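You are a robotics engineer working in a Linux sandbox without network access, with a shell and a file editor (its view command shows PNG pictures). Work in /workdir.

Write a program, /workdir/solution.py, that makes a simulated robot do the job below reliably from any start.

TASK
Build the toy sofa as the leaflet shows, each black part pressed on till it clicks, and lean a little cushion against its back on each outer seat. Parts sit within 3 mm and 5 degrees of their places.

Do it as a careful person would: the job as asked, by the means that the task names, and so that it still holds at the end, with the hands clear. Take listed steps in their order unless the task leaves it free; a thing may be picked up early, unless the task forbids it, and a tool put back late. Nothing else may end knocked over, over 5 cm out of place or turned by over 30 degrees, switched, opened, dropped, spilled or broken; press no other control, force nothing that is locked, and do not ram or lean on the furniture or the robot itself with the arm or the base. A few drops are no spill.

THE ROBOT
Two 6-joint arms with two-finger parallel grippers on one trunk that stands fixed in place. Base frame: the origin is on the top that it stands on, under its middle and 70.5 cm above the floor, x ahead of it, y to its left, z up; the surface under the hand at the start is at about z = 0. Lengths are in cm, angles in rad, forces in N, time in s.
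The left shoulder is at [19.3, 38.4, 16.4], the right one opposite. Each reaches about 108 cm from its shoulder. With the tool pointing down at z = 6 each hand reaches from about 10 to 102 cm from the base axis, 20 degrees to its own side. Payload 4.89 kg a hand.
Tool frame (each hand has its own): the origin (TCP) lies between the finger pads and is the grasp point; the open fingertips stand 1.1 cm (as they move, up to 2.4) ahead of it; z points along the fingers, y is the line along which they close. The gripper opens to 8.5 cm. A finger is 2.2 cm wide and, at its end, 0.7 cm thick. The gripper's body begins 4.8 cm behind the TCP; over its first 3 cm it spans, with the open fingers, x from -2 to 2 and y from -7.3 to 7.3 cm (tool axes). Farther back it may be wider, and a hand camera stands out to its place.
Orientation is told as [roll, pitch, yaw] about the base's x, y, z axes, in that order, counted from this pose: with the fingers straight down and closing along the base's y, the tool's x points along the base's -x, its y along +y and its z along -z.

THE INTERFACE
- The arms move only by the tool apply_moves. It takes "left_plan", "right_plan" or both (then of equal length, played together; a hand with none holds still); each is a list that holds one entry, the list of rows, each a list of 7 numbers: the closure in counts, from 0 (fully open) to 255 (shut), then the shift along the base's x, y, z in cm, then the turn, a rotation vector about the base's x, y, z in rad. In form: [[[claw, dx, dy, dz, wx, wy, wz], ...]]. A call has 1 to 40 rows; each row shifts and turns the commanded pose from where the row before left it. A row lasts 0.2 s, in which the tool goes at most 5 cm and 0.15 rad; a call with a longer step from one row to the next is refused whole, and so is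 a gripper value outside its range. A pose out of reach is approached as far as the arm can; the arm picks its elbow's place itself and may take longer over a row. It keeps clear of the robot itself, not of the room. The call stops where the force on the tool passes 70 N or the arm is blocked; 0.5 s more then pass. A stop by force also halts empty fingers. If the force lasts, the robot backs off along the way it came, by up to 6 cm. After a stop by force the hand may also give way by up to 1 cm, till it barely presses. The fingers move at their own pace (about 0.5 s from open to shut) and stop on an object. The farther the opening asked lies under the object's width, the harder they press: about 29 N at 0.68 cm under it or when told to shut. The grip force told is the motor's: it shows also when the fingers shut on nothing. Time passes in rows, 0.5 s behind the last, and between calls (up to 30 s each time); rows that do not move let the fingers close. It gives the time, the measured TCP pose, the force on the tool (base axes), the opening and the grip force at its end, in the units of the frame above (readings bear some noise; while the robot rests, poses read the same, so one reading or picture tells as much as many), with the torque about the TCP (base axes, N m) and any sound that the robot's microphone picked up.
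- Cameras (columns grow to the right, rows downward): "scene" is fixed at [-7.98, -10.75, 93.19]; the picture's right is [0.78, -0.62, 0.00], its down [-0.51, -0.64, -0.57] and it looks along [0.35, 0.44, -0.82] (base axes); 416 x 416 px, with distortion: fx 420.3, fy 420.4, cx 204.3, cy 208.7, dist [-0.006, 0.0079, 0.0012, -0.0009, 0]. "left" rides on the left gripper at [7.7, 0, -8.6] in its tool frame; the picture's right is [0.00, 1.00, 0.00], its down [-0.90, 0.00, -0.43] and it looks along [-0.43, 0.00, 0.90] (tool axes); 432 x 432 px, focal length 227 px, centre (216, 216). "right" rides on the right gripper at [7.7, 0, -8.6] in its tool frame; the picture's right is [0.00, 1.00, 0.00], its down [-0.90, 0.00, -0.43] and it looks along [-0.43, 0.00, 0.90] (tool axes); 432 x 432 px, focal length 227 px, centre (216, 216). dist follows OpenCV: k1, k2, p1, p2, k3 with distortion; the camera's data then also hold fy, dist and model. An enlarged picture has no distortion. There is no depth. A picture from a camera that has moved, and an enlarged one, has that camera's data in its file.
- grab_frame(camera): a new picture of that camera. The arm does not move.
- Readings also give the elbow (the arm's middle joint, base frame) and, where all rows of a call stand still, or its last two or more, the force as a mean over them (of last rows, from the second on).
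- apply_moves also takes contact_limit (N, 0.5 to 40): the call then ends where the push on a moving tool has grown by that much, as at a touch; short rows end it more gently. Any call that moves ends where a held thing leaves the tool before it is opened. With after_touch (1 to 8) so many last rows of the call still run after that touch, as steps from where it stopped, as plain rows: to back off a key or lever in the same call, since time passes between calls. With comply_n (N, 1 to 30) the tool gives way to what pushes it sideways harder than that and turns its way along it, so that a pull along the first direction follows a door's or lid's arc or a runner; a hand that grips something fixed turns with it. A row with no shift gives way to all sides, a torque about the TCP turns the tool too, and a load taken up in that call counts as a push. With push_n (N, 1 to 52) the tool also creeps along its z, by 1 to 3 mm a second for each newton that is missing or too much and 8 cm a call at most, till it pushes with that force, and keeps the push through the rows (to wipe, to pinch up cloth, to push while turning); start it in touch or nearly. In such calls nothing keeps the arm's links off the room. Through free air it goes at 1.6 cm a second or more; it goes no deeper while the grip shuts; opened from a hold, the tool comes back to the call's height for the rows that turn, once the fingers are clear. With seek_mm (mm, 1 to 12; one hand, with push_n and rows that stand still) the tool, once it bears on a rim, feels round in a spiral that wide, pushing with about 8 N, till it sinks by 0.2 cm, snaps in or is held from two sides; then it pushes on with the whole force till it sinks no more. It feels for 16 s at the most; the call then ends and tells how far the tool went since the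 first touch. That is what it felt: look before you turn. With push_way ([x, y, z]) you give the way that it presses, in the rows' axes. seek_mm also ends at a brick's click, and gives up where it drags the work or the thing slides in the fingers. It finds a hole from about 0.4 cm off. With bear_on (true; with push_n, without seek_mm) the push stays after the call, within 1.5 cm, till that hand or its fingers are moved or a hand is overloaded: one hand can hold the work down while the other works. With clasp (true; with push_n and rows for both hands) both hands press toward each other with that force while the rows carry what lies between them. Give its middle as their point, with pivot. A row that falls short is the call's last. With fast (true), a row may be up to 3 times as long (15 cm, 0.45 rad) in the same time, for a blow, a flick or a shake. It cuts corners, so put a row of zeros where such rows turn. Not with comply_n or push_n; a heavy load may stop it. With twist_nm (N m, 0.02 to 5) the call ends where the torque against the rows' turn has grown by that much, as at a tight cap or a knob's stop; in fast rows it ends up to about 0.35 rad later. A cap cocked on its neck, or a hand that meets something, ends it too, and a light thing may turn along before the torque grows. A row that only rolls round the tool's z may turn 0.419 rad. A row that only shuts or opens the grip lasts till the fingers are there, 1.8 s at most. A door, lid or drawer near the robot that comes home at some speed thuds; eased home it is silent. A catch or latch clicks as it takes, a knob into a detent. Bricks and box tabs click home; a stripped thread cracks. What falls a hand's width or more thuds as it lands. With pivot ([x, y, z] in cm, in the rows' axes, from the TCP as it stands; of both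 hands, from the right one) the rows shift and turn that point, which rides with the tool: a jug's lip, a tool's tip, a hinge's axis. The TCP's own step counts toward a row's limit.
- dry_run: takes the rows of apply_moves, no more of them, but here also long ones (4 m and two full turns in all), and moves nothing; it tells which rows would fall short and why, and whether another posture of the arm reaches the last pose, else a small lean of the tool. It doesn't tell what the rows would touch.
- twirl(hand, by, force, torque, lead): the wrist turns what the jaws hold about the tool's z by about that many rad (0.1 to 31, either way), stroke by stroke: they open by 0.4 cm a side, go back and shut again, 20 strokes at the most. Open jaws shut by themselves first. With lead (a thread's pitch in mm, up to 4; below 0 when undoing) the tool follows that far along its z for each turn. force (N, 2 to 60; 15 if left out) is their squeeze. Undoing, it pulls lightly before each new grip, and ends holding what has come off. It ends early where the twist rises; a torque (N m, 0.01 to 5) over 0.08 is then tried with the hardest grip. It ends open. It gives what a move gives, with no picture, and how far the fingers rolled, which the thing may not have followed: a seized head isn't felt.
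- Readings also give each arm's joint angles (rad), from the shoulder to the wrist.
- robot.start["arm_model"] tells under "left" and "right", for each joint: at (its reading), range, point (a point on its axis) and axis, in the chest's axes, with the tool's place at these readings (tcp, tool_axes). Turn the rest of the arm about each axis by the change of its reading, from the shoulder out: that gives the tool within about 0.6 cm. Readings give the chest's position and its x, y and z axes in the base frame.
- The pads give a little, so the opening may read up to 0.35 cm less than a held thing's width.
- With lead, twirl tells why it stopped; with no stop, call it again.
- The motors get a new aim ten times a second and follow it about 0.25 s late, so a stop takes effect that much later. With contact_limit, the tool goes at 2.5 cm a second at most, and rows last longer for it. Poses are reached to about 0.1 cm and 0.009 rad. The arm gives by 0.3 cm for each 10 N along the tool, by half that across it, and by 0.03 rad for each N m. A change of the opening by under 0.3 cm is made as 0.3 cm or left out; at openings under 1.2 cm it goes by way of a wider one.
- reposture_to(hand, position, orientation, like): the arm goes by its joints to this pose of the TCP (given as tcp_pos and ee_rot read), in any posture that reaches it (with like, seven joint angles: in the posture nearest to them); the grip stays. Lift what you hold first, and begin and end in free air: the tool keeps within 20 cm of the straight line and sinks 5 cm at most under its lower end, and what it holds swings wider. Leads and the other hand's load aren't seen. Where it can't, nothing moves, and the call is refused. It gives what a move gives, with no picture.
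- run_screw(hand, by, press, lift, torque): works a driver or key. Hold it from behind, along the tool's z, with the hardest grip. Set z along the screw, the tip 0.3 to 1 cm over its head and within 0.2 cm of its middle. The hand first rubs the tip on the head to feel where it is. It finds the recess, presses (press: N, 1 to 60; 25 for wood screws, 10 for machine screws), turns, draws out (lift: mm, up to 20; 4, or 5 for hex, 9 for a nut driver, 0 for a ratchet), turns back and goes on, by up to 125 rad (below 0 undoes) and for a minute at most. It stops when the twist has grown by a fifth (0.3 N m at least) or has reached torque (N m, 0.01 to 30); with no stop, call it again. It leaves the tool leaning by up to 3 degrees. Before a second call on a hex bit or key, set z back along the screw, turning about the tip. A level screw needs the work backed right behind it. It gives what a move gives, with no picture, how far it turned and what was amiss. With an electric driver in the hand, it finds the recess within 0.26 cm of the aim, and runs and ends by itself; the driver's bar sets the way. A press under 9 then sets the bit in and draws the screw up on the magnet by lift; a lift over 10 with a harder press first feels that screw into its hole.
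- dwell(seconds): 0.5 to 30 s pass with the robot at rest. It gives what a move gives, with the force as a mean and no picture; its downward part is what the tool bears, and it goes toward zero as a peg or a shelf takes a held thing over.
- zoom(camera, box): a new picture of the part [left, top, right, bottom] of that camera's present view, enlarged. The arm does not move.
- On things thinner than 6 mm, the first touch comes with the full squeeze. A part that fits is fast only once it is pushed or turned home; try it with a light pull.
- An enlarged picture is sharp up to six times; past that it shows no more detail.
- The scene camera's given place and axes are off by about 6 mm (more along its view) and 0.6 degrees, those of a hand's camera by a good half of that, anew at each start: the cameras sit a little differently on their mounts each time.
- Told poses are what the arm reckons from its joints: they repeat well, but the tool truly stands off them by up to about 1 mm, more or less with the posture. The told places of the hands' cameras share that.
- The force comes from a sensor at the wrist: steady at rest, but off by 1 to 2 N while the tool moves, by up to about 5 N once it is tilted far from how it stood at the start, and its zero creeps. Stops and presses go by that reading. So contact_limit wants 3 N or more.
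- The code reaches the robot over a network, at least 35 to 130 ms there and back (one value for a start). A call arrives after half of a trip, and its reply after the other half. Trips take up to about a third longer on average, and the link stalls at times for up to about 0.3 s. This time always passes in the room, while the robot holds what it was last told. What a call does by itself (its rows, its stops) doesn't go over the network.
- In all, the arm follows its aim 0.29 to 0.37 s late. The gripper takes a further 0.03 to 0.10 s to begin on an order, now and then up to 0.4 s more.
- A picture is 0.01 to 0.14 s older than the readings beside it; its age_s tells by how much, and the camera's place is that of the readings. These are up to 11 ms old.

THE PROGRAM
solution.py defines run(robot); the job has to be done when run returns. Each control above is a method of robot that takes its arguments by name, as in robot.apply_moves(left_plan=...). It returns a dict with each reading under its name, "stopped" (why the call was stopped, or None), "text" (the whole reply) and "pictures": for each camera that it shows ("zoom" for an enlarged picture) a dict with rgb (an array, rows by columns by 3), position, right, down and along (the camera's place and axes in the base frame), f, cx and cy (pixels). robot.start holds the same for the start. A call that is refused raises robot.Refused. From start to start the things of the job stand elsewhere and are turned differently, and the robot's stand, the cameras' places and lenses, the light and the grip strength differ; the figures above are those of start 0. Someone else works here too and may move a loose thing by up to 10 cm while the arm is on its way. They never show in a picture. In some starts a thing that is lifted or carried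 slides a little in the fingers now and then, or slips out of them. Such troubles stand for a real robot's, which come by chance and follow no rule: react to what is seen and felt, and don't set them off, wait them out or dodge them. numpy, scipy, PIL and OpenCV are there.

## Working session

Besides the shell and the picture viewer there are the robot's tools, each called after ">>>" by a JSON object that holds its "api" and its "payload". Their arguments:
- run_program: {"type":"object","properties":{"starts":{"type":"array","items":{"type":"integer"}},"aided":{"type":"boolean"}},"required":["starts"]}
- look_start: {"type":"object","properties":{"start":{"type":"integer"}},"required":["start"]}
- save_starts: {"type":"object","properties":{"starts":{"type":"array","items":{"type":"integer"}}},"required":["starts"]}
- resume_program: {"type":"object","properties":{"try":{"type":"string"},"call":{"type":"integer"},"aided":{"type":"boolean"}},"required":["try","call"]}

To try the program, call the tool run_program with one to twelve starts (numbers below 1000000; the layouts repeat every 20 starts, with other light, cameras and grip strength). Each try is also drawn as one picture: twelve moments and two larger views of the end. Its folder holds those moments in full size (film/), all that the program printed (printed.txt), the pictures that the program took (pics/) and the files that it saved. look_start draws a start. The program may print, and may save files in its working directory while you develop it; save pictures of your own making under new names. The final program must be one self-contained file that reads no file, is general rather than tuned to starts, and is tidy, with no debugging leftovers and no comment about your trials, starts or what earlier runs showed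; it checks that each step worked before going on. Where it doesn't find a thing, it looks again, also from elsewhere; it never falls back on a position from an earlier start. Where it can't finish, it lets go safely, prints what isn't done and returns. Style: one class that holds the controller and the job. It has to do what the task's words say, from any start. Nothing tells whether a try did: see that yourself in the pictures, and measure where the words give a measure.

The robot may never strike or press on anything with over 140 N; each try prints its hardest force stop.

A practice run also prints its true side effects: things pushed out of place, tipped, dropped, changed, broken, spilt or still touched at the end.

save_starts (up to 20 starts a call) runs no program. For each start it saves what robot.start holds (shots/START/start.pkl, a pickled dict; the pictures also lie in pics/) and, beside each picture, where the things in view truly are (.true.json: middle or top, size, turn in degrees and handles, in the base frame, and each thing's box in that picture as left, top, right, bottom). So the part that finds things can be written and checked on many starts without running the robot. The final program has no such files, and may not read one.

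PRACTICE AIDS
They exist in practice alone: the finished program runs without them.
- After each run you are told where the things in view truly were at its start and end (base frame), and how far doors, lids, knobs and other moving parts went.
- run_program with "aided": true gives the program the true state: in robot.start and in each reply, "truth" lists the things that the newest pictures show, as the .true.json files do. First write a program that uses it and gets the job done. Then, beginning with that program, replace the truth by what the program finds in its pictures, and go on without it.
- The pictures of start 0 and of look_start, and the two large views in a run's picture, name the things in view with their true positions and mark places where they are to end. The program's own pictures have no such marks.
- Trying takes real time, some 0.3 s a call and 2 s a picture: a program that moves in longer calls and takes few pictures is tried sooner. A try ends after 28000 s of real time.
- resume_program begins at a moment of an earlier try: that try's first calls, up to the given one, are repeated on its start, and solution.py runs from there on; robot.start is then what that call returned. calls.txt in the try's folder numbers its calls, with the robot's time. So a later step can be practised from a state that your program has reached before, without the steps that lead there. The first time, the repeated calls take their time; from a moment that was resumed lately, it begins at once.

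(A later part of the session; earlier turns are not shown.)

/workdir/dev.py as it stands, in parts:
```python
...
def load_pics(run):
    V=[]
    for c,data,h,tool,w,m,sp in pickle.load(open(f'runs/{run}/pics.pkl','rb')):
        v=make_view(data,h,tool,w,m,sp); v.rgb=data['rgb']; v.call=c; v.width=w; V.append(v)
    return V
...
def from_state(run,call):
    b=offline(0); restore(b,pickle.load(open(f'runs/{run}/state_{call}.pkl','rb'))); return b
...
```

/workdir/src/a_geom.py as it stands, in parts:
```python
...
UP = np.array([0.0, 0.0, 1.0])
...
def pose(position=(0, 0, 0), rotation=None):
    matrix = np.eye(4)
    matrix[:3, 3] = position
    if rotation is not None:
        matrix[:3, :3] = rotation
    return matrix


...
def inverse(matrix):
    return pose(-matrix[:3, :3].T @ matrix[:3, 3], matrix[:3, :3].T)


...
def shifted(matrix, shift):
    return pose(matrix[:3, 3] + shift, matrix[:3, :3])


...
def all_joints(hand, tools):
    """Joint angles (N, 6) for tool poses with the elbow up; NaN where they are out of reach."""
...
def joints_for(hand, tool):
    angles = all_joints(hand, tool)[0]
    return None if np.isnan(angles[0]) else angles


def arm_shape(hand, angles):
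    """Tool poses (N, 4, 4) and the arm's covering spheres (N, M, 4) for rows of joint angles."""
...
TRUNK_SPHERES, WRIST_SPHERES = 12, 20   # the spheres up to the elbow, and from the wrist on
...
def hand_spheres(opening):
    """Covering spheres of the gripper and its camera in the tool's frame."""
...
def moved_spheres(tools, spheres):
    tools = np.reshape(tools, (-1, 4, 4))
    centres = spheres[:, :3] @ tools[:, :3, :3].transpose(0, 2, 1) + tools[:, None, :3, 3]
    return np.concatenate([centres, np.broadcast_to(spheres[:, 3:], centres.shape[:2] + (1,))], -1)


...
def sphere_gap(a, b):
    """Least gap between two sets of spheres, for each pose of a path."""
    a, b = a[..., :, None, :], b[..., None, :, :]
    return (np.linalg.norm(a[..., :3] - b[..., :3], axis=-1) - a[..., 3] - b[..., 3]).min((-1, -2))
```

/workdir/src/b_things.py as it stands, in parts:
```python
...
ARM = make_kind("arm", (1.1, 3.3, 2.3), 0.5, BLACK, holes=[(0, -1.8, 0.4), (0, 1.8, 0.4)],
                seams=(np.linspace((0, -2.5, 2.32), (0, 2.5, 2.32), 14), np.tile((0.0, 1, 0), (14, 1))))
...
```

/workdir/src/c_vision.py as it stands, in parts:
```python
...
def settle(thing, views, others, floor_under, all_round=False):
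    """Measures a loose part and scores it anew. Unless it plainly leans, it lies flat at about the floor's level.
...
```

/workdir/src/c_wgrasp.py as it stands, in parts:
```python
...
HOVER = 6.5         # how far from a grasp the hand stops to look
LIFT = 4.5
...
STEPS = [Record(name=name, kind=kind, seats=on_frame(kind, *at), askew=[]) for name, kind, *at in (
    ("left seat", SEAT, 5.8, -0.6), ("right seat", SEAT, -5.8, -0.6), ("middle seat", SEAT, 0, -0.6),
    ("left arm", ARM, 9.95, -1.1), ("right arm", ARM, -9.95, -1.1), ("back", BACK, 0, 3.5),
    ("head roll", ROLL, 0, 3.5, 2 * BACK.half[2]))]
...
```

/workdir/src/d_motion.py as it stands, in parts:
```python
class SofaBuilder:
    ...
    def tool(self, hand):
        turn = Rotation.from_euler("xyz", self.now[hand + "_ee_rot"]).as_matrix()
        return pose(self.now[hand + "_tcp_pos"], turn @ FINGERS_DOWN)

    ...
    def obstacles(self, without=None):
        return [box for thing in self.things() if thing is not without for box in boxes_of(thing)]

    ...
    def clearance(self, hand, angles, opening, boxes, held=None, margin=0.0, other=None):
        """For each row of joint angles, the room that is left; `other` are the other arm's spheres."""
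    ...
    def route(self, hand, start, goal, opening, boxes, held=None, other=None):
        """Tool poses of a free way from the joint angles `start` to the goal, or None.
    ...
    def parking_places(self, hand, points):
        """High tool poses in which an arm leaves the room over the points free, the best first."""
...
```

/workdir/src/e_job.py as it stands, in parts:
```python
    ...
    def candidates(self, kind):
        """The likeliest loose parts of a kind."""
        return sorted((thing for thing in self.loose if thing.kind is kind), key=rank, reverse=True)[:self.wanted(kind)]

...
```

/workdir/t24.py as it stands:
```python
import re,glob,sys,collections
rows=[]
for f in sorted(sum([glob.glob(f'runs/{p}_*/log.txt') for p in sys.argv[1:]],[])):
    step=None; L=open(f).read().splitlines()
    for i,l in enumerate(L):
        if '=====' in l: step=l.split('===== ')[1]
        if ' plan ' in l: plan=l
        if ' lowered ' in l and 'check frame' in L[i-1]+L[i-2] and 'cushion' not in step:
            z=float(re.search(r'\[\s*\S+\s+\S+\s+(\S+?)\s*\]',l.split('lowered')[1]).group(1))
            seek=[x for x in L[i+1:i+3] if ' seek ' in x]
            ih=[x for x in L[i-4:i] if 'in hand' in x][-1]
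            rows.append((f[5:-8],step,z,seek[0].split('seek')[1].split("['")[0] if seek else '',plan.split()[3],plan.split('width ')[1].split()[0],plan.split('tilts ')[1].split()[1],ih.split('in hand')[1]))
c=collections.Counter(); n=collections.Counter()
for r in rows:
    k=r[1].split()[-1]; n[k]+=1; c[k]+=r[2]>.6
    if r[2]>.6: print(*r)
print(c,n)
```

>>> {"api": "run_program", "payload": {"starts": [24,27,28,31,32,33,34,35,36,38,39,49]}}

```text
start 24: the program ran to its end; ended at 570 s after 337 calls; force stops 0; side effects: none; picture: runs/026_start24/film.png
truly, at the start (base frame, cm): toy sofa frame middle [37.0, -1.6, 1.8], turned -151.0 degrees; toy cushion middle [47.1, -17.4, 2.8], turned -89.0 degrees; toy cushion middle [47.2, -24.8, 2.8], turned -89.0 degrees; toy sofa seat middle [23.1, -22.8, 1.5], turned -85.0 degrees; toy sofa seat middle [31.8, -19.9, 1.5], turned -88.0 degrees; toy sofa seat middle [40.5, -22.6, 1.5], turned -91.0 degrees; toy sofa arm middle [26.7, 16.9, 2.8], turned -87.0 degrees; toy sofa back middle [33.2, 27.1, 4.2], turned -77.0 degrees; toy head roll middle [27.9, 24.1, 1.7], turned -5.0 degrees; toy sofa leaflet middle [65.2, -7.8, 13.3], turned -90.0 degrees; green and orange spiky ball middle [57.9, 31.9, 5.9], turned 11.0 degrees; teal fish ball middle [47.8, 33.4, 5.2], turned -90.0 degrees; yellow stacking ring middle [50.0, -37.5, 6.1], turned -90.0 degrees; grey plush raccoon middle [71.9, 27.6, 9.0]; orange stacking ring middle [50.0, -37.5, 4.3], turned -90.0 degrees; pink and blue spiky ball middle [53.5, 41.9, 5.9], turned 13.0 degrees
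truly, at the end (base frame, cm): toy sofa frame middle [36.9, -1.6, 1.8], turned -151.0 degrees; toy cushion middle [32.6, -5.6, 6.7], turned -152.0 degrees; toy cushion middle [42.6, -0.1, 6.7], turned -152.0 degrees; toy sofa seat middle [36.6, -1.1, 3.4], turned -62.0 degrees; toy sofa seat middle [41.7, 1.7, 3.4], turned -62.0 degrees; toy sofa seat middle [31.5, -3.8, 3.4], turned 29.0 degrees; toy sofa arm middle [27.7, -5.4, 4.7], turned 29.0 degrees; toy sofa arm middle [45.1, 4.1, 4.7], turned 29.0 degrees; toy sofa back middle [38.6, -4.7, 6.1], turned -152.0 degrees; toy head roll middle [38.6, -4.7, 10.2], turned 29.0 degrees
truly, parts that move: left birch drawer slides from 0 (shut) to 304 (open) mm: 0 at the start, 0 to 0 on the way, 0 at the end
Trying the middle seat anew: the seat is no longer where it was.
The sofa is built.

start 27: the program ran to its end; ended at 1140 s after 542 calls; force stops 0; side effects: none; picture: runs/026_start27/film.png
truly, at the start (base frame, cm): toy sofa frame middle [32.1, 42.7, 1.8], turned 2.0 degrees; toy cushion middle [41.3, 24.8, 2.8], turned -85.0 degrees; toy cushion middle [42.0, 17.4, 2.8], turned -85.0 degrees; toy sofa seat middle [17.8, 17.5, 1.5], turned -81.0 degrees; toy sofa seat middle [26.2, 21.1, 1.5], turned -84.0 degrees; toy sofa seat middle [35.1, 19.1, 1.5], turned -87.0 degrees; toy sofa arm middle [19.6, 80.6, 2.8], turned -79.0 degrees; toy sofa back middle [28.7, 72.6, 4.2], turned -87.0 degrees; toy head roll middle [22.2, 71.7, 1.7], turned 45.0 degrees; pink and blue spiky ball middle [48.6, 81.9, 5.9], turned 13.0 degrees; yellow stacking ring middle [45.0, 2.5, 6.1], turned -90.0 degrees; teal fish ball middle [42.8, 73.4, 5.2], turned -90.0 degrees; orange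 stacking ring middle [45.0, 2.5, 4.3], turned -90.0 degrees; red stacking ring middle [45.0, 2.5, 2.5], turned -90.0 degrees; shape sorter lid middle [41.3, -16.5, 8.9], turned to -0.0 degrees (shut 0.0, open 115.0); ring stacker middle [45.0, 2.5, 7.2], turned -90.0 degrees
truly, at the end (base frame, cm): toy sofa frame middle [32.2, 42.7, 1.8], turned 2.0 degrees; toy cushion middle [41.3, 24.8, 2.8], turned -85.0 degrees; toy cushion middle [42.0, 17.4, 2.8], turned -85.0 degrees; toy sofa seat middle [32.2, 42.1, 3.4], turned -89.0 degrees; toy sofa seat middle [38.0, 42.3, 3.4], turned 2.0 degrees; toy sofa seat middle [26.4, 42.0, 3.4], turned 1.0 degrees; toy sofa arm middle [19.8, 80.5, 2.8], turned -78.0 degrees; toy sofa arm middle [42.1, 41.9, 4.7], turned -178.0 degrees; toy sofa back middle [28.7, 72.6, 4.2], turned -87.0 degrees; toy head roll middle [22.2, 71.7, 1.7], turned 45.0 degrees
truly, parts that move: shape sorter lid turns from 0 (shut) to 115 (open) degrees: -0 at the start, -0 to -0 on the way, -0 at the end; left birch drawer slides from 0 (shut) to 304 (open) mm: 0 at the start, 0 to 0 on the way, 0 at the end; top grey drawer slides from 0 (shut) to 296 (open) mm: 0 at the start, 0 to 0 on the way, 0 at the end; middle grey drawer slides from 0 (shut) to 296 (open) mm: 0 at the start, 0 to 0 on the way, 0 at the end
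Trying the right arm anew: no way was found to carry the arm.
Trying the right arm anew: no way was found to carry the arm.
Trying the right arm anew: no way was found to carry the arm.
Trying the right arm anew: no way was found to carry the arm.
Trying the right arm anew: no way was found to carry the arm.
Trying the right arm anew: no way was found to carry the arm.
Trying the right arm anew: no way was found to carry the arm.
Trying the right arm anew: no way was found to carry the arm.
Trying the right arm anew: no way was found to carry the arm.
Trying the right arm anew: no way was found to carry the arm.
Not done: right arm, back, head roll, left cushion, right cushion.

start 28: the program ran to its end; ended at 651 s after 359 calls; force stops 0; side effects: none; picture: runs/026_start28/film.png
truly, at the start (base frame, cm): toy sofa frame middle [27.4, 0.4, 1.8], turned -162.0 degrees; toy cushion middle [42.5, -18.5, 2.8], turned -90.0 degrees; toy cushion middle [42.5, -25.9, 2.8], turned -90.0 degrees; toy sofa seat middle [18.4, -23.6, 1.5], turned -86.0 degrees; toy sofa seat middle [27.1, -20.8, 1.5], turned -89.0 degrees; toy sofa seat middle [35.8, -23.6, 1.5], turned -92.0 degrees; toy sofa arm middle [24.9, 38.4, 1.6], turned 157.0 degrees; toy sofa arm middle [-1.8, 12.4, 1.1], turned -19.0 degrees; toy sofa back middle [30.5, 29.5, 4.2], turned -87.0 degrees; toy head roll middle [21.5, 29.1, 1.7], turned -73.0 degrees; green and orange spiky ball middle [52.9, 31.9, 5.9], turned 11.0 degrees; teal fish ball middle [42.8, 33.4, 5.2], turned -90.0 degrees; grey plush raccoon middle [66.9, 27.6, 9.0]; pink and blue spiky ball middle [48.5, 41.9, 5.9], turned 13.0 degrees; toy sofa leaflet middle [60.8, -7.2, 13.3], turned -91.0 degrees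; clear scalloped dish middle [48.1, 35.8, 1.5], turned -90.0 degrees
truly, at the end (base frame, cm): toy sofa frame middle [27.6, 0.4, 1.8], turned -162.0 degrees; toy cushion middle [22.5, -2.7, 6.7], turned -161.0 degrees; toy cushion middle [33.4, 0.9, 6.7], turned -162.0 degrees; toy sofa seat middle [27.4, 1.0, 3.4], turned 108.0 degrees; toy sofa seat middle [32.9, 2.8, 3.4], turned -72.0 degrees; toy sofa seat middle [21.9, -0.8, 3.4], turned 18.0 degrees; toy sofa arm middle [17.8, -1.6, 4.7], turned 18.0 degrees; toy sofa arm middle [36.7, 4.6, 4.7], turned 18.0 degrees; toy sofa back middle [28.7, -2.9, 6.1], turned -162.0 degrees; toy head roll middle [28.7, -2.9, 10.2], turned 18.0 degrees
truly, parts that move: left birch drawer slides from 0 (shut) to 304 (open) mm: 0 at the start, 0 to 0 on the way, 0 at the end
The sofa is built.

start 31: the program ran to its end; ended at 621 s after 355 calls; force stops 0; side effects: none; picture: runs/026_start31/film.png
truly, at the start (base frame, cm): toy sofa frame middle [35.4, 2.6, 1.8], turned -14.0 degrees; toy cushion middle [48.1, -13.4, 2.8], turned -94.0 degrees; toy cushion middle [47.6, -20.8, 2.8], turned -94.0 degrees; toy sofa seat middle [24.0, -19.0, 1.5], turned -162.0 degrees; toy sofa seat middle [32.5, -14.7, 1.5], turned -93.0 degrees; toy sofa seat middle [41.1, -19.5, 1.5], turned -156.0 degrees; toy sofa arm middle [28.0, 43.7, 1.6], turned 140.0 degrees; toy sofa arm middle [26.7, 15.0, 1.1], turned -86.0 degrees; toy sofa back middle [33.1, 36.1, 4.2], turned -96.0 degrees; toy head roll middle [25.7, 36.4, 1.7], turned -3.0 degrees; teal fish ball middle [47.8, 38.4, 5.2], turned -90.0 degrees; green and orange spiky ball middle [57.9, 36.9, 5.9], turned 11.0 degrees;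 pink and blue spiky ball middle [53.5, 46.9, 5.9], turned 13.0 degrees; clear scalloped dish middle [53.1, 40.8, 1.5], turned -90.0 degrees; toy sofa leaflet middle [64.0, -1.2, 13.3], turned -89.0 degrees; tray of sofa arms middle [28.1, 36.6, 0.7], turned -96.0 degrees
truly, at the end (base frame, cm): toy sofa frame middle [35.2, 2.7, 1.8], turned -14.0 degrees; toy cushion middle [41.1, 2.7, 6.7], turned -14.0 degrees; toy cushion middle [29.8, 5.5, 6.7], turned -13.0 degrees; toy sofa seat middle [35.1, 2.1, 3.4], turned 76.0 degrees; toy sofa seat middle [40.7, 0.7, 3.4], turned -104.0 degrees; toy sofa seat middle [29.4, 3.5, 3.4], turned 166.0 degrees; toy sofa arm middle [44.6, -0.7, 4.7], turned 166.0 degrees; toy sofa arm middle [25.3, 3.9, 4.7], turned 167.0 degrees; toy sofa back middle [36.0, 6.1, 6.1], turned -14.0 degrees; toy head roll middle [36.0, 6.1, 10.2], turned 167.0 degrees
truly, parts that move: left birch drawer slides from 0 (shut) to 304 (open) mm: 0 at the start, 0 to 0 on the way, 0 at the end
The sofa is built.

start 32: the program ran to its end; ended at 572 s after 328 calls; force stops 0; side effects: none; picture: runs/026_start32/film.png
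truly, at the start (base frame, cm): toy sofa frame middle [35.7, 26.4, 1.8], turned -9.0 degrees; toy cushion middle [47.0, 7.2, 2.8], turned -90.0 degrees; toy cushion middle [47.0, -0.2, 2.8], turned -90.0 degrees; toy sofa seat middle [22.9, 2.1, 1.5], turned -86.0 degrees; toy sofa seat middle [31.6, 4.9, 1.5], turned -89.0 degrees; toy sofa seat middle [40.3, 2.1, 1.5], turned -92.0 degrees; toy sofa arm middle [23.2, 68.8, 1.1], turned -93.0 degrees; toy sofa arm middle [18.9, 33.4, 1.1], turned -94.0 degrees; toy sofa back middle [33.0, 51.9, 4.2], turned -87.0 degrees; toy head roll middle [25.2, 55.0, 1.7], turned 95.0 degrees; yellow stacking ring middle [50.0, -12.5, 6.1], turned -90.0 degrees; orange stacking ring middle [50.0, -12.5, 4.3], turned -90.0 degrees; red stacking ring middle [50.0, -12.5, 2.5], turned -90.0 degrees; ring stacker middle [50.0, -12.5, 7.2], turned -90.0 degrees; toy sofa leaflet middle [65.3, 16.2, 13.3], turned -92.0 degrees; tray of sofa seats middle [34.5, 3.5, 0.8], turned -90.0 degrees
truly, at the end (base frame, cm): toy sofa frame middle [35.8, 26.4, 1.8], turned -9.0 degrees; toy cushion middle [41.8, 26.9, 6.7], turned -9.0 degrees; toy cushion middle [30.3, 28.7, 6.7], turned -9.0 degrees; toy sofa seat middle [35.7, 25.8, 3.4], turned -99.0 degrees; toy sofa seat middle [29.9, 26.7, 3.4], turned -99.0 degrees; toy sofa seat middle [41.4, 24.9, 3.4], turned -9.0 degrees; toy sofa arm middle [45.4, 23.7, 4.7], turned 171.0 degrees; toy sofa arm middle [25.8, 26.9, 4.7], turned -9.0 degrees; toy sofa back middle [36.3, 29.9, 6.1], turned 171.0 degrees; toy head roll middle [36.3, 29.9, 10.2], turned -9.0 degrees
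truly, parts that move: shape sorter lid turns from 0 (shut) to 115 (open) degrees: -0 at the start, -0 to -0 on the way, -0 at the end; top grey drawer slides from 0 (shut) to 296 (open) mm: 0 at the start, 0 to 0 on the way, 0 at the end; middle grey drawer slides from 0 (shut) to 296 (open) mm: 0 at the start, 0 to 0 on the way, 0 at the end
The sofa is built.

start 33: the program ran to its end; ended at 566 s after 338 calls; force stops 0; side effects: none; picture: runs/026_start33/film.png
truly, at the start (base frame, cm): toy sofa frame middle [34.9, 5.7, 1.8], turned 8.0 degrees; toy cushion middle [46.9, -8.5, 2.8], turned -82.0 degrees; toy cushion middle [48.0, -15.8, 2.8], turned -82.0 degrees; toy sofa seat middle [32.0, -13.0, 1.5], turned -81.0 degrees; toy sofa seat middle [41.0, -14.5, 1.5], turned -84.0 degrees; toy sofa arm middle [29.5, 39.4, 1.6], turned -56.0 degrees; toy sofa arm middle [23.8, 25.5, 1.6], turned -16.0 degrees; toy sofa back middle [34.8, 32.6, 4.2], turned -94.0 degrees; toy head roll middle [28.0, 31.9, 1.7], turned 6.0 degrees; teal fish ball middle [47.8, 38.4, 5.2], turned -90.0 degrees; green and orange spiky ball middle [57.9, 36.9, 5.9], turned 11.0 degrees; pink and blue spiky ball middle [53.6, 46.9, 5.9], turned 13.0 degrees; toy sofa leaflet middle [65.7, -2.5, 13.3], turned -87.0 degrees; clear scalloped dish middle [53.1, 40.8, 1.5], turned -90.0 degrees; grey plush raccoon middle [72.0, 32.6, 9.0]; yellow stacking ring middle [50.0, -32.5, 6.1], turned -90.0 degrees
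truly, at the end (base frame, cm): toy sofa frame middle [34.6, 5.8, 1.8], turned 9.0 degrees; toy cushion middle [40.1, 8.1, 6.7], turned -171.0 degrees; toy cushion middle [28.5, 6.3, 6.7], turned 9.0 degrees; toy sofa seat middle [34.7, 5.2, 3.4], turned 99.0 degrees; toy sofa seat middle [29.0, 4.3, 3.4], turned -81.0 degrees; toy sofa seat middle [40.4, 6.0, 3.4], turned 8.0 degrees; toy sofa arm middle [44.6, 6.2, 4.7], turned -171.0 degrees; toy sofa arm middle [24.9, 3.2, 4.7], turned 8.0 degrees; toy sofa back middle [34.1, 9.2, 6.1], turned 9.0 degrees; toy head roll middle [34.1, 9.2, 10.2], turned 9.0 degrees
The sofa is built.

start 34: the program ran to its end; ended at 643 s after 370 calls; force stops 0; side effects: none; picture: runs/026_start34/film.png
truly, at the start (base frame, cm): toy sofa frame middle [34.2, 42.4, 1.8], turned 0.0 degrees; toy cushion middle [48.7, 27.4, 2.8], turned -91.0 degrees; toy cushion middle [48.6, 20.0, 2.8], turned -91.0 degrees; toy sofa seat middle [24.5, 22.7, 1.5], turned -87.0 degrees; toy sofa seat middle [33.3, 25.3, 1.5], turned -90.0 degrees; toy sofa seat middle [41.9, 22.4, 1.5], turned -93.0 degrees; toy sofa arm middle [16.4, 78.5, 2.3], turned 0.0 degrees; toy sofa back middle [33.4, 74.5, 4.2], turned 92.0 degrees; toy head roll middle [27.2, 72.7, 1.7], turned 137.0 degrees; yellow stacking ring middle [50.0, 7.5, 6.1], turned -90.0 degrees; shape sorter lid middle [46.3, -11.5, 8.9], turned to -0.0 degrees (shut 0.0, open 115.0); orange stacking ring middle [50.0, 7.5, 4.3], turned -90.0 degrees; green stacking ring middle [36.5, 8.5, 0.9], turned -90.0 degrees; red stacking ring middle [50.0, 7.5, 2.5], turned -90.0 degrees; red cube block middle [33.0, -4.0, 1.6], turned -90.0 degrees; tray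 of sofa arms middle [27.5, 75.7, 0.7], turned -83.0 degrees
truly, at the end (base frame, cm): toy sofa frame middle [34.0, 42.3, 1.8], turned -1.0 degrees; toy cushion middle [28.3, 43.9, 6.7], turned -1.0 degrees; toy cushion middle [39.9, 43.7, 6.7], turned -1.0 degrees; toy sofa seat middle [28.2, 41.8, 3.4], turned -1.0 degrees; toy sofa seat middle [39.8, 41.6, 3.4], turned 0.0 degrees; toy sofa seat middle [34.0, 41.7, 3.4], turned -91.0 degrees; toy sofa arm middle [24.1, 41.4, 4.7], turned -1.0 degrees; toy sofa arm middle [44.0, 41.1, 4.7], turned -1.0 degrees; toy sofa back middle [34.1, 45.8, 6.1], turned -1.0 degrees; toy head roll middle [34.1, 45.8, 10.2], turned 179.0 degrees
truly, parts that move: shape sorter lid turns from 0 (shut) to 115 (open) degrees: -0 at the start, -0 to -0 on the way, -0 at the end; left birch drawer slides from 0 (shut) to 304 (open) mm: 0 at the start, 0 to 0 on the way, 0 at the end; top grey drawer slides from 0 (shut) to 296 (open) mm: 0 at the start, 0 to 0 on the way, 0 at the end; middle grey drawer slides from 0 (shut) to 296 (open) mm: 0 at the start, 0 to 0 on the way, 0 at the end
Trying the right seat anew: the fingers did not close on the seat as planned.
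The sofa is built.

start 35: the program ran to its end; ended at 622 s after 358 calls; force stops 0; side effects: none; picture: runs/026_start35/film.png
truly, at the start (base frame, cm): toy sofa frame middle [27.4, -3.9, 1.8], turned -168.0 degrees; toy cushion middle [41.4, -18.0, 2.8], turned -89.0 degrees; toy cushion middle [41.5, -25.4, 2.8], turned -89.0 degrees; toy sofa seat middle [17.4, -23.5, 1.5], turned -85.0 degrees; toy sofa seat middle [26.0, -20.6, 1.5], turned -88.0 degrees; toy sofa seat middle [35.0, -25.0, 1.5], turned 30.0 degrees; toy sofa arm middle [22.1, 38.4, 2.8], turned 85.0 degrees; toy sofa arm middle [21.9, 17.4, 1.6], turned 147.0 degrees; toy sofa back middle [28.6, 25.8, 4.2], turned -97.0 degrees; toy head roll middle [23.1, 23.7, 1.7], turned 10.0 degrees; grey plush raccoon middle [66.9, 27.6, 9.0]; toy sofa leaflet middle [59.2, -9.2, 13.3], turned -89.0 degrees; red plush dog middle [66.7, 45.6, 10.3]; green and orange spiky ball middle [52.9, 31.9, 5.9], turned 11.0 degrees; pink and blue spiky ball middle [48.5, 41.9, 5.9], turned 13.0 degrees; teal fish ball middle [42.8, 33.4, 5.2], turned -90.0 degrees
truly, at the end (base frame, cm): toy sofa frame middle [27.5, -3.9, 1.8], turned -168.0 degrees; toy cushion middle [22.1, -6.5, 6.7], turned -168.0 degrees; toy cushion middle [33.5, -4.1, 6.7], turned -168.0 degrees; toy sofa seat middle [27.4, -3.3, 3.4], turned 102.0 degrees; toy sofa seat middle [21.7, -4.5, 3.4], turned -78.0 degrees; toy sofa seat middle [33.1, -2.1, 3.4], turned 102.0 degrees; toy sofa arm middle [37.0, -0.7, 4.7], turned 12.0 degrees; toy sofa arm middle [17.6, -4.9, 4.7], turned 13.0 degrees; toy sofa back middle [28.2, -7.3, 6.1], turned -168.0 degrees; toy head roll middle [28.2, -7.3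, 10.2], turned -168.0 degrees
Trying the left arm anew: the arm is no longer where it was.
The sofa is built.

start 36: the program ran to its end; ended at 604 s after 346 calls; force stops 0; side effects: none; picture: runs/026_start36/film.png
truly, at the start (base frame, cm): toy sofa frame middle [29.0, 1.4, 1.8], turned 167.0 degrees; toy cushion middle [47.5, -13.5, 2.8], turned -90.0 degrees; toy cushion middle [47.5, -20.9, 2.8], turned -90.0 degrees; toy sofa seat middle [24.2, -21.3, 1.5], turned 176.0 degrees; toy sofa seat middle [32.1, -15.8, 1.5], turned -89.0 degrees; toy sofa seat middle [40.8, -18.6, 1.5], turned -92.0 degrees; toy sofa arm middle [21.9, 13.8, 1.1], turned 166.0 degrees; toy sofa arm middle [23.9, 42.6, 1.6], turned -14.0 degrees; toy sofa back middle [33.9, 33.1, 4.2], turned -93.0 degrees; toy head roll middle [24.9, 33.6, 1.7], turned -79.0 degrees; grey plush raccoon middle [72.0, 32.6, 9.0]; green and orange spiky ball middle [57.9, 36.9, 5.9], turned 11.0 degrees; teal fish ball middle [47.8, 38.4, 5.2], turned -90.0 degrees; toy sofa leaflet middle [64.6, -2.3, 13.3], turned -94.0 degrees; red plush dog middle [71.7, 50.6, 10.3]; pink and blue spiky ball middle [53.6, 46.9, 5.9], turned 13.0 degrees
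truly, at the end (base frame, cm): toy sofa frame middle [29.0, 1.6, 1.8], turned 167.0 degrees; toy cushion middle [23.0, 1.6, 6.7], turned 167.0 degrees; toy cushion middle [34.3, -1.1, 6.7], turned 167.0 degrees; toy sofa seat middle [29.1, 2.2, 3.4], turned -104.0 degrees; toy sofa seat middle [34.7, 0.9, 3.4], turned -104.0 degrees; toy sofa seat middle [23.4, 3.5, 3.4], turned -13.0 degrees; toy sofa arm middle [19.5, 5.0, 4.7], turned -13.0 degrees; toy sofa arm middle [38.9, 0.4, 4.7], turned 167.0 degrees; toy sofa back middle [28.2, -1.8, 6.1], turned -13.0 degrees; toy head roll middle [28.2, -1.8, 10.2], turned -13.0 degrees
The sofa is built.

start 38: the program ran to its end; ended at 603 s after 344 calls; force stops 0; side effects: none; picture: runs/026_start38/film.png
truly, at the start (base frame, cm): toy sofa frame middle [36.4, 5.5, 1.8], turned 175.0 degrees; toy cushion middle [47.9, -13.0, 2.8], turned -99.0 degrees; toy cushion middle [46.8, -20.3, 2.8], turned -99.0 degrees; toy sofa seat middle [23.5, -16.2, 1.5], turned 83.0 degrees; toy sofa seat middle [32.4, -12.8, 1.5], turned -98.0 degrees; toy sofa seat middle [40.5, -17.0, 1.5], turned -101.0 degrees; toy sofa arm middle [22.8, 29.5, 1.6], turned 171.0 degrees; toy sofa arm middle [10.1, 19.3, 1.1], turned -10.0 degrees; toy sofa back middle [34.8, 30.7, 4.2], turned 91.0 degrees; toy head roll middle [28.0, 32.9, 1.7], turned 78.0 degrees; toy sofa leaflet middle [64.7, -2.9, 13.3], turned -87.0 degrees; green and orange spiky ball middle [57.9, 36.9, 5.9], turned 11.0 degrees; pink and blue spiky ball middle [53.6, 46.9, 5.9], turned 13.0 degrees; teal fish ball middle [47.8, 38.4, 5.2], turned -90.0 degrees; grey plush raccoon middle [72.0, 32.6, 9.0]; red plush dog middle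 [71.7, 50.6, 10.3]
truly, at the end (base frame, cm): toy sofa frame middle [36.2, 5.4, 1.8], turned 175.0 degrees; toy cushion middle [30.3, 4.5, 6.7], turned 175.0 degrees; toy cushion middle [41.9, 3.5, 6.7], turned 175.0 degrees; toy sofa seat middle [36.3, 6.0, 3.4], turned 175.0 degrees; toy sofa seat middle [42.1, 5.5, 3.4], turned -95.0 degrees; toy sofa seat middle [30.5, 6.5, 3.4], turned 175.0 degrees; toy sofa arm middle [46.2, 5.6, 4.7], turned 175.0 degrees; toy sofa arm middle [26.4, 7.4, 4.7], turned 175.0 degrees; toy sofa back middle [35.9, 1.9, 6.1], turned 175.0 degrees; toy head roll middle [35.9, 1.9, 10.2], turned 175.0 degrees
Trying the left seat anew: the fingers touched something before they were round the seat.
The sofa is built.

start 39: the program ran to its end; ended at 668 s after 378 calls; force stops 0; side effects: none; picture: runs/026_start39/film.png
truly, at the start (base frame, cm): toy sofa frame middle [32.7, -1.7, 1.8], turned 20.0 degrees; toy cushion middle [42.0, -18.6, 2.8], turned -90.0 degrees; toy cushion middle [42.0, -26.0, 2.8], turned -90.0 degrees; toy sofa seat middle [17.9, -23.7, 1.5], turned -86.0 degrees; toy sofa seat middle [26.4, -18.8, 1.5], turned -162.0 degrees; toy sofa seat middle [35.3, -23.7, 1.5], turned -92.0 degrees; toy sofa arm middle [23.6, 35.6, 1.6], turned -31.0 degrees; toy sofa arm middle [11.7, 11.4, 1.1], turned -90.0 degrees; toy sofa back middle [30.4, 27.3, 4.2], turned -92.0 degrees; toy head roll middle [23.4, 23.8, 1.7], turned -34.0 degrees; red plush dog middle [66.7, 45.6, 10.3]; grey plush raccoon middle [66.9, 27.6, 9.0]; green and orange spiky ball middle [52.9, 31.9, 5.9], turned 11.0 degrees; toy sofa leaflet middle [61.7, -7.7, 13.3], turned -89.0 degrees; pink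 and blue spiky ball middle [48.5, 41.9, 5.9], turned 13.0 degrees; teal fish ball middle [42.8, 33.4, 5.2], turned -90.0 degrees
truly, at the end (base frame, cm): toy sofa frame middle [32.6, -1.7, 1.8], turned 21.0 degrees; toy cushion middle [37.5, 1.7, 6.7], turned 21.0 degrees; toy cushion middle [26.7, -2.4, 6.7], turned 21.0 degrees; toy sofa seat middle [27.4, -4.3, 3.4], turned 21.0 degrees; toy sofa seat middle [32.8, -2.2, 3.4], turned -69.0 degrees; toy sofa seat middle [38.2, -0.2, 3.4], turned 110.0 degrees; toy sofa arm middle [23.7, -6.2, 4.7], turned 21.0 degrees; toy sofa arm middle [42.3, 0.8, 4.7], turned -160.0 degrees; toy sofa back middle [31.4, 1.6, 6.1], turned -159.0 degrees; toy head roll middle [31.4, 1.6, 10.2], turned 21.0 degrees
Trying the left seat anew: the fingers touched something before they were round the seat.
The sofa is built.

start 49: the program ran to its end; ended at 605 s after 347 calls; force stops 0; side effects: none; picture: runs/026_start49/film.png
truly, at the start (base frame, cm): toy sofa frame middle [31.9, 5.8, 1.8], turned 88.0 degrees; toy cushion middle [47.0, -11.5, 2.8], turned -87.0 degrees; toy cushion middle [47.4, -18.9, 2.8], turned -87.0 degrees; toy sofa seat middle [23.6, -20.6, 1.5], turned 179.0 degrees; toy sofa seat middle [31.7, -14.7, 1.5], turned -86.0 degrees; toy sofa seat middle [40.6, -17.0, 1.5], turned -89.0 degrees; toy sofa arm middle [22.1, 42.0, 1.6], turned 32.0 degrees; toy sofa arm middle [25.1, 26.0, 1.6], turned -95.0 degrees; toy sofa back middle [34.0, 34.4, 4.2], turned -82.0 degrees; toy head roll middle [25.1, 33.1, 1.7], turned -68.0 degrees; toy sofa leaflet middle [64.9, -1.3, 13.3], turned -87.0 degrees; red plush dog middle [71.7, 50.6, 10.3]; green and orange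 spiky ball middle [57.9, 36.9, 5.9], turned 11.0 degrees; grey plush raccoon middle [72.0, 32.6, 9.0]; pink and blue spiky ball middle [53.6, 46.9, 5.9], turned 13.0 degrees; teal fish ball middle [47.8, 38.4, 5.2], turned -90.0 degrees
truly, at the end (base frame, cm): toy sofa frame middle [31.7, 5.7, 1.8], turned 89.0 degrees; toy cushion middle [30.4, 11.4, 6.7], turned 88.0 degrees; toy cushion middle [30.1, 0.0, 6.7], turned 89.0 degrees; toy sofa seat middle [32.3, 5.7, 3.4], turned 179.0 degrees; toy sofa seat middle [32.2, -0.1, 3.4], turned -91.0 degrees; toy sofa seat middle [32.5, 11.5, 3.4], turned 89.0 degrees; toy sofa arm middle [32.6, -4.2, 4.7], turned -91.0 degrees; toy sofa arm middle [33.1, 15.7, 4.7], turned -91.0 degrees; toy sofa back middle [28.2, 5.8, 6.1], turned -91.0 degrees; toy head roll middle [28.2, 5.8, 10.2], turned -91.0 degrees
truly, parts that move: left birch drawer slides from 0 (shut) to 304 (open) mm: 0 at the start, 0 to 0 on the way, 0 at the end
The sofa is built.
```

```bash
cd /workdir
grep -n '=====' runs/026_start27/log.txt | head -9; awk '/===== right arm/{n++} n>=1 && n<=2' runs/026_start27/log.txt | cut -c1-260 | head -60; grep -h '!!' runs/026_*/log.txt
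```

```text
18:[52 115s] ===== left seat
31:[75 180s] ===== right seat
44:[100 218s] ===== middle seat
57:[125 254s] ===== left arm
67:[150 308s] ===== left arm
75:[172 349s] ===== left arm
88:[198 386s] ===== right arm
100:[222 432s] ===== right arm
113:[252 488s] ===== right arm
[198 386s] ===== right arm
[201 391s] stock [19.61 80.53] ba2(28.6,72.5,3.8)0.94 ar2(19.6,80.6,2.8)1.00 he2(22.2,71.7,1.7)0.99 cu2(41.2,24.9,2.8)0.96 cu2(41.9,17.5,2.8)0.93
[201 391s] inspected arm [19.64 80.6   2.8 ] top [0. 0. 1.] x [ 0.19 -0.98  0.  ] proof 1.0 score 1.0
[203 395s] plan left cost 3.328 width 6.6 grasp [0.5  0.   1.86] [-0.26  0.   -0.97] tilts 0.262 0.262 to [22.24 41.26  4.7 ]
[204 395s] hover 57.0 0.965 [ 0.01 -0.03 -0.02] 0.054
[207 401s] gripped 6.59 19.1 [0.5, 0.2, 2.0] [ 0.03 -0.    0.12]
[211 411s] check frame 338.2 0.93 [-0.08 -0.02 -0.01] 0.021
[212 411s] in hand 47.6 1.0 1.0 [0.03 0.01 0.06] 0.051 6.59
[213 411s] dry left [22.65 41.3  11.24] left hand would fall short: row 18, 19, 20, 21, 22 (row 18: the arm would meet the robot's body; short by 0.3 cm and 0.14 rad; another posture of the 
[213 411s] MISHAP no way was found to carry the arm 
[217 421s] in hand 49.2 1.0 1.0 [-0.02 -0.05  0.11] 0.156 6.59
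[219 426s] lowered [ 0.    0.01 -0.1 ] [0.0, 0.2, 1.5] stopped in row 12 (left hand): the force on the tool changed by as much as was asked; the commanded pose now lies on the row's line, as far along as the tool got
[222 432s] ===== right arm
[225 436s] stock [19.65 80.56] ba2(28.6,72.5,3.8)0.94 ar2(19.6,80.5,2.8)0.99 he2(22.2,71.7,1.7)0.99 cu2(41.2,24.9,2.8)0.96 cu2(41.9,17.5,2.8)0.93
[231 451s] propped 0.98 0.971 0.945 0.932 [19.6  80.6   2.77] 1.115 False
[231 451s] inspected arm [19.61 80.57  2.79] top [ 0. -0.  1.] x [ 0.19 -0.98 -0.  ] proof 3.0 score 0.945
[233 455s] plan left cost 3.197 width 6.6 grasp [0.5  0.   1.86] [-0.26  0.   -0.97] tilts 0.262 0.262 to [22.16 41.25  4.7 ]
[234 455s] hover 57.0 0.996 [ 0.   -0.04 -0.02] 0.108
[237 460s] gripped 6.59 20.0 [0.1, 0.2, 1.9] [-0.01  0.05 -0.07]
[241 471s] check frame 335.6 0.96 [-0.01  0.01 -0.01] 0.016
[242 471s] in hand 31.4 0.68 0.61 [0.02 0.03 0.02] 0.04 6.59
[243 471s] dry left [22.58 41.3  11.01] left hand would fall short: row 18, 19, 20, 21, 22 (row 18: the arm would meet the robot's body; short by 0.4 cm and 0.192 rad; another posture of the
[243 471s] MISHAP no way was found to carry the arm 
[247 481s] in hand 33.2 0.57 0.62 [-0.03 -0.01  0.01] 0.036 6.59
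[249 484s] lowered [-0.02  0.03  1.94] [0.4, 0.4, 1.4] stopped in row 2 (left hand): the force on the tool changed by as much as was asked; the commanded pose now lies on the row's line, as far along as the tool got
```

```bash
cd /workdir && cat > t28.py <<'EOF'
exec(open('dev.py').read())
b=from_state('026_start27',198); V={v.call:v for v in load_pics('026_start27')}
v=V[212]; q=joints_for('left',v.tool); print('start',q,v.tool[:3,3])
part=b.candidates(ARM)[0]; in_tool=inverse(V[204].tool@pose((0,0,HOVER)))@part.pose
b.loose=[t for t in b.loose if t is not part]
for h,qq in (('left',q),('right',joints_for('right',b.parking_places('right',[part.pose[:3,3],b.frame.pose[:3,3]])[0]))):
    b.now[h+'_joint angles']=np.insert(qq,2,0)
held=Record(part=part,in_tool=in_tool)
for seat in STEPS[4].seats:
    goal=shifted(b.frame.pose@seat@inverse(in_tool),LIFT*UP); print(goal[:3,3],joints_for('left',goal))
    for b.slack in (0,1.2):
        way=b.route('left',q,goal,6.6,b.obstacles(),held)
        if way:
            A=all_joints('left',way); c=b.clearance('left',A,6.6,b.obstacles(),held)
            t,arm=arm_shape('left',A); g=moved_spheres(t,hand_spheres(6.6))
            print(b.slack,len(way)); 
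            for k in range(max(0,len(way)-10),len(way)): print(k+1,way[k][:3,3],A[k],c[k].round(2),sphere_gap(np.concatenate([arm[:,-2:],g],1),arm[:,:WRIST_SPHERES])[k].round(2),sphere_gap(arm[:, WRIST_SPHERES + 1:], arm[:, :TRUNK_SPHERES])[k].round(2))
            break
EOF
python3 t28.py; grep -h 'dry ' runs/02[0156]_*/log.txt | sed 's/.*(row [0-9]*: //' | cut -c1-40 | sort | uniq -c | sort -rn | head; grep -c "dry " runs/02[56]_*/log.txt | tr '\n' ' '
```

```text
start [-0.47 -0.86  2.38  1.52  1.57 -2.82] [27.15 37.73 21.88]
[22.64 41.37 11.06] [-0.6  -0.74  2.6   1.64  1.72  2.58]
0 44
35 [23.89 40.91 13.11] [-0.57 -0.77  2.56  1.61  1.69  1.47] 1.43 2.73 9.71
36 [23.76 40.97 12.88] [-0.58 -0.76  2.56  1.62  1.69  1.6 ] 1.03 2.33 9.54
37 [23.62 41.02 12.65] [-0.58 -0.76  2.56  1.62  1.69  1.72] 0.74 2.04 9.38
38 [23.49 41.08 12.42] [-0.58 -0.76  2.57  1.62  1.7   1.84] 0.57 1.87 9.21
39 [23.35 41.13 12.19] [-0.59 -0.75  2.57  1.62  1.7   1.96] 0.53 1.83 9.05
40 [23.21 41.18 11.96] [-0.59 -0.75  2.58  1.63  1.7   2.09] 0.62 1.92 8.88
41 [23.07 41.23 11.73] [-0.59 -0.75  2.58  1.63  1.71  2.21] 0.82 2.12 8.72
42 [22.93 41.28 11.51] [-0.59 -0.75  2.59  1.63  1.71  2.33] 1.14 2.44 8.56
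43 [22.79 41.33 11.28] [-0.6  -0.74  2.59  1.63  1.71  2.45] 1.55 2.85 8.4
44 [22.64 41.37 11.06] [-0.6  -0.74  2.6   1.64  1.72  2.58] 2.04 3.34 8.23
[21.83 41.16 11.06] None
     67 the arm would meet the robot's body; sho
      7 the arm would meet the other arm; short 
      1 the arm would meet the other arm; shor
      1 [194 346s] dry left [25.16 29.32 22.25] 
      1 [192 362s] dry right [ 23.04 -21.55   3.
      1 [191 362s] dry right [ 22.56 -21.08   3.
      1 
runs/025_start20/log.txt:7 runs/025_start21/log.txt:0 runs/025_start22/log.txt:0 runs/025_start23/log.txt:1 runs/025_start25/log.txt:0 runs/025_start26/log.txt:0 runs/025_start29/log.txt:5 runs/025_start30/log.txt:0 runs/025_start37/log.txt:5 runs/026_start24/log.txt:1 runs/026_start27/log.txt:12 runs/026_start28/log.txt:3 runs/026_start31/log.txt:0 runs/026_start32/log.txt:2 runs/026_start33/log.txt:0 runs/026_start34/log.txt:4 runs/026_start35/log.txt:1 runs/026_start36/log.txt:0 runs/026_start38/log.txt:0 runs/026_start39/log.txt:0 runs/026_start49/log.txt:0 
```

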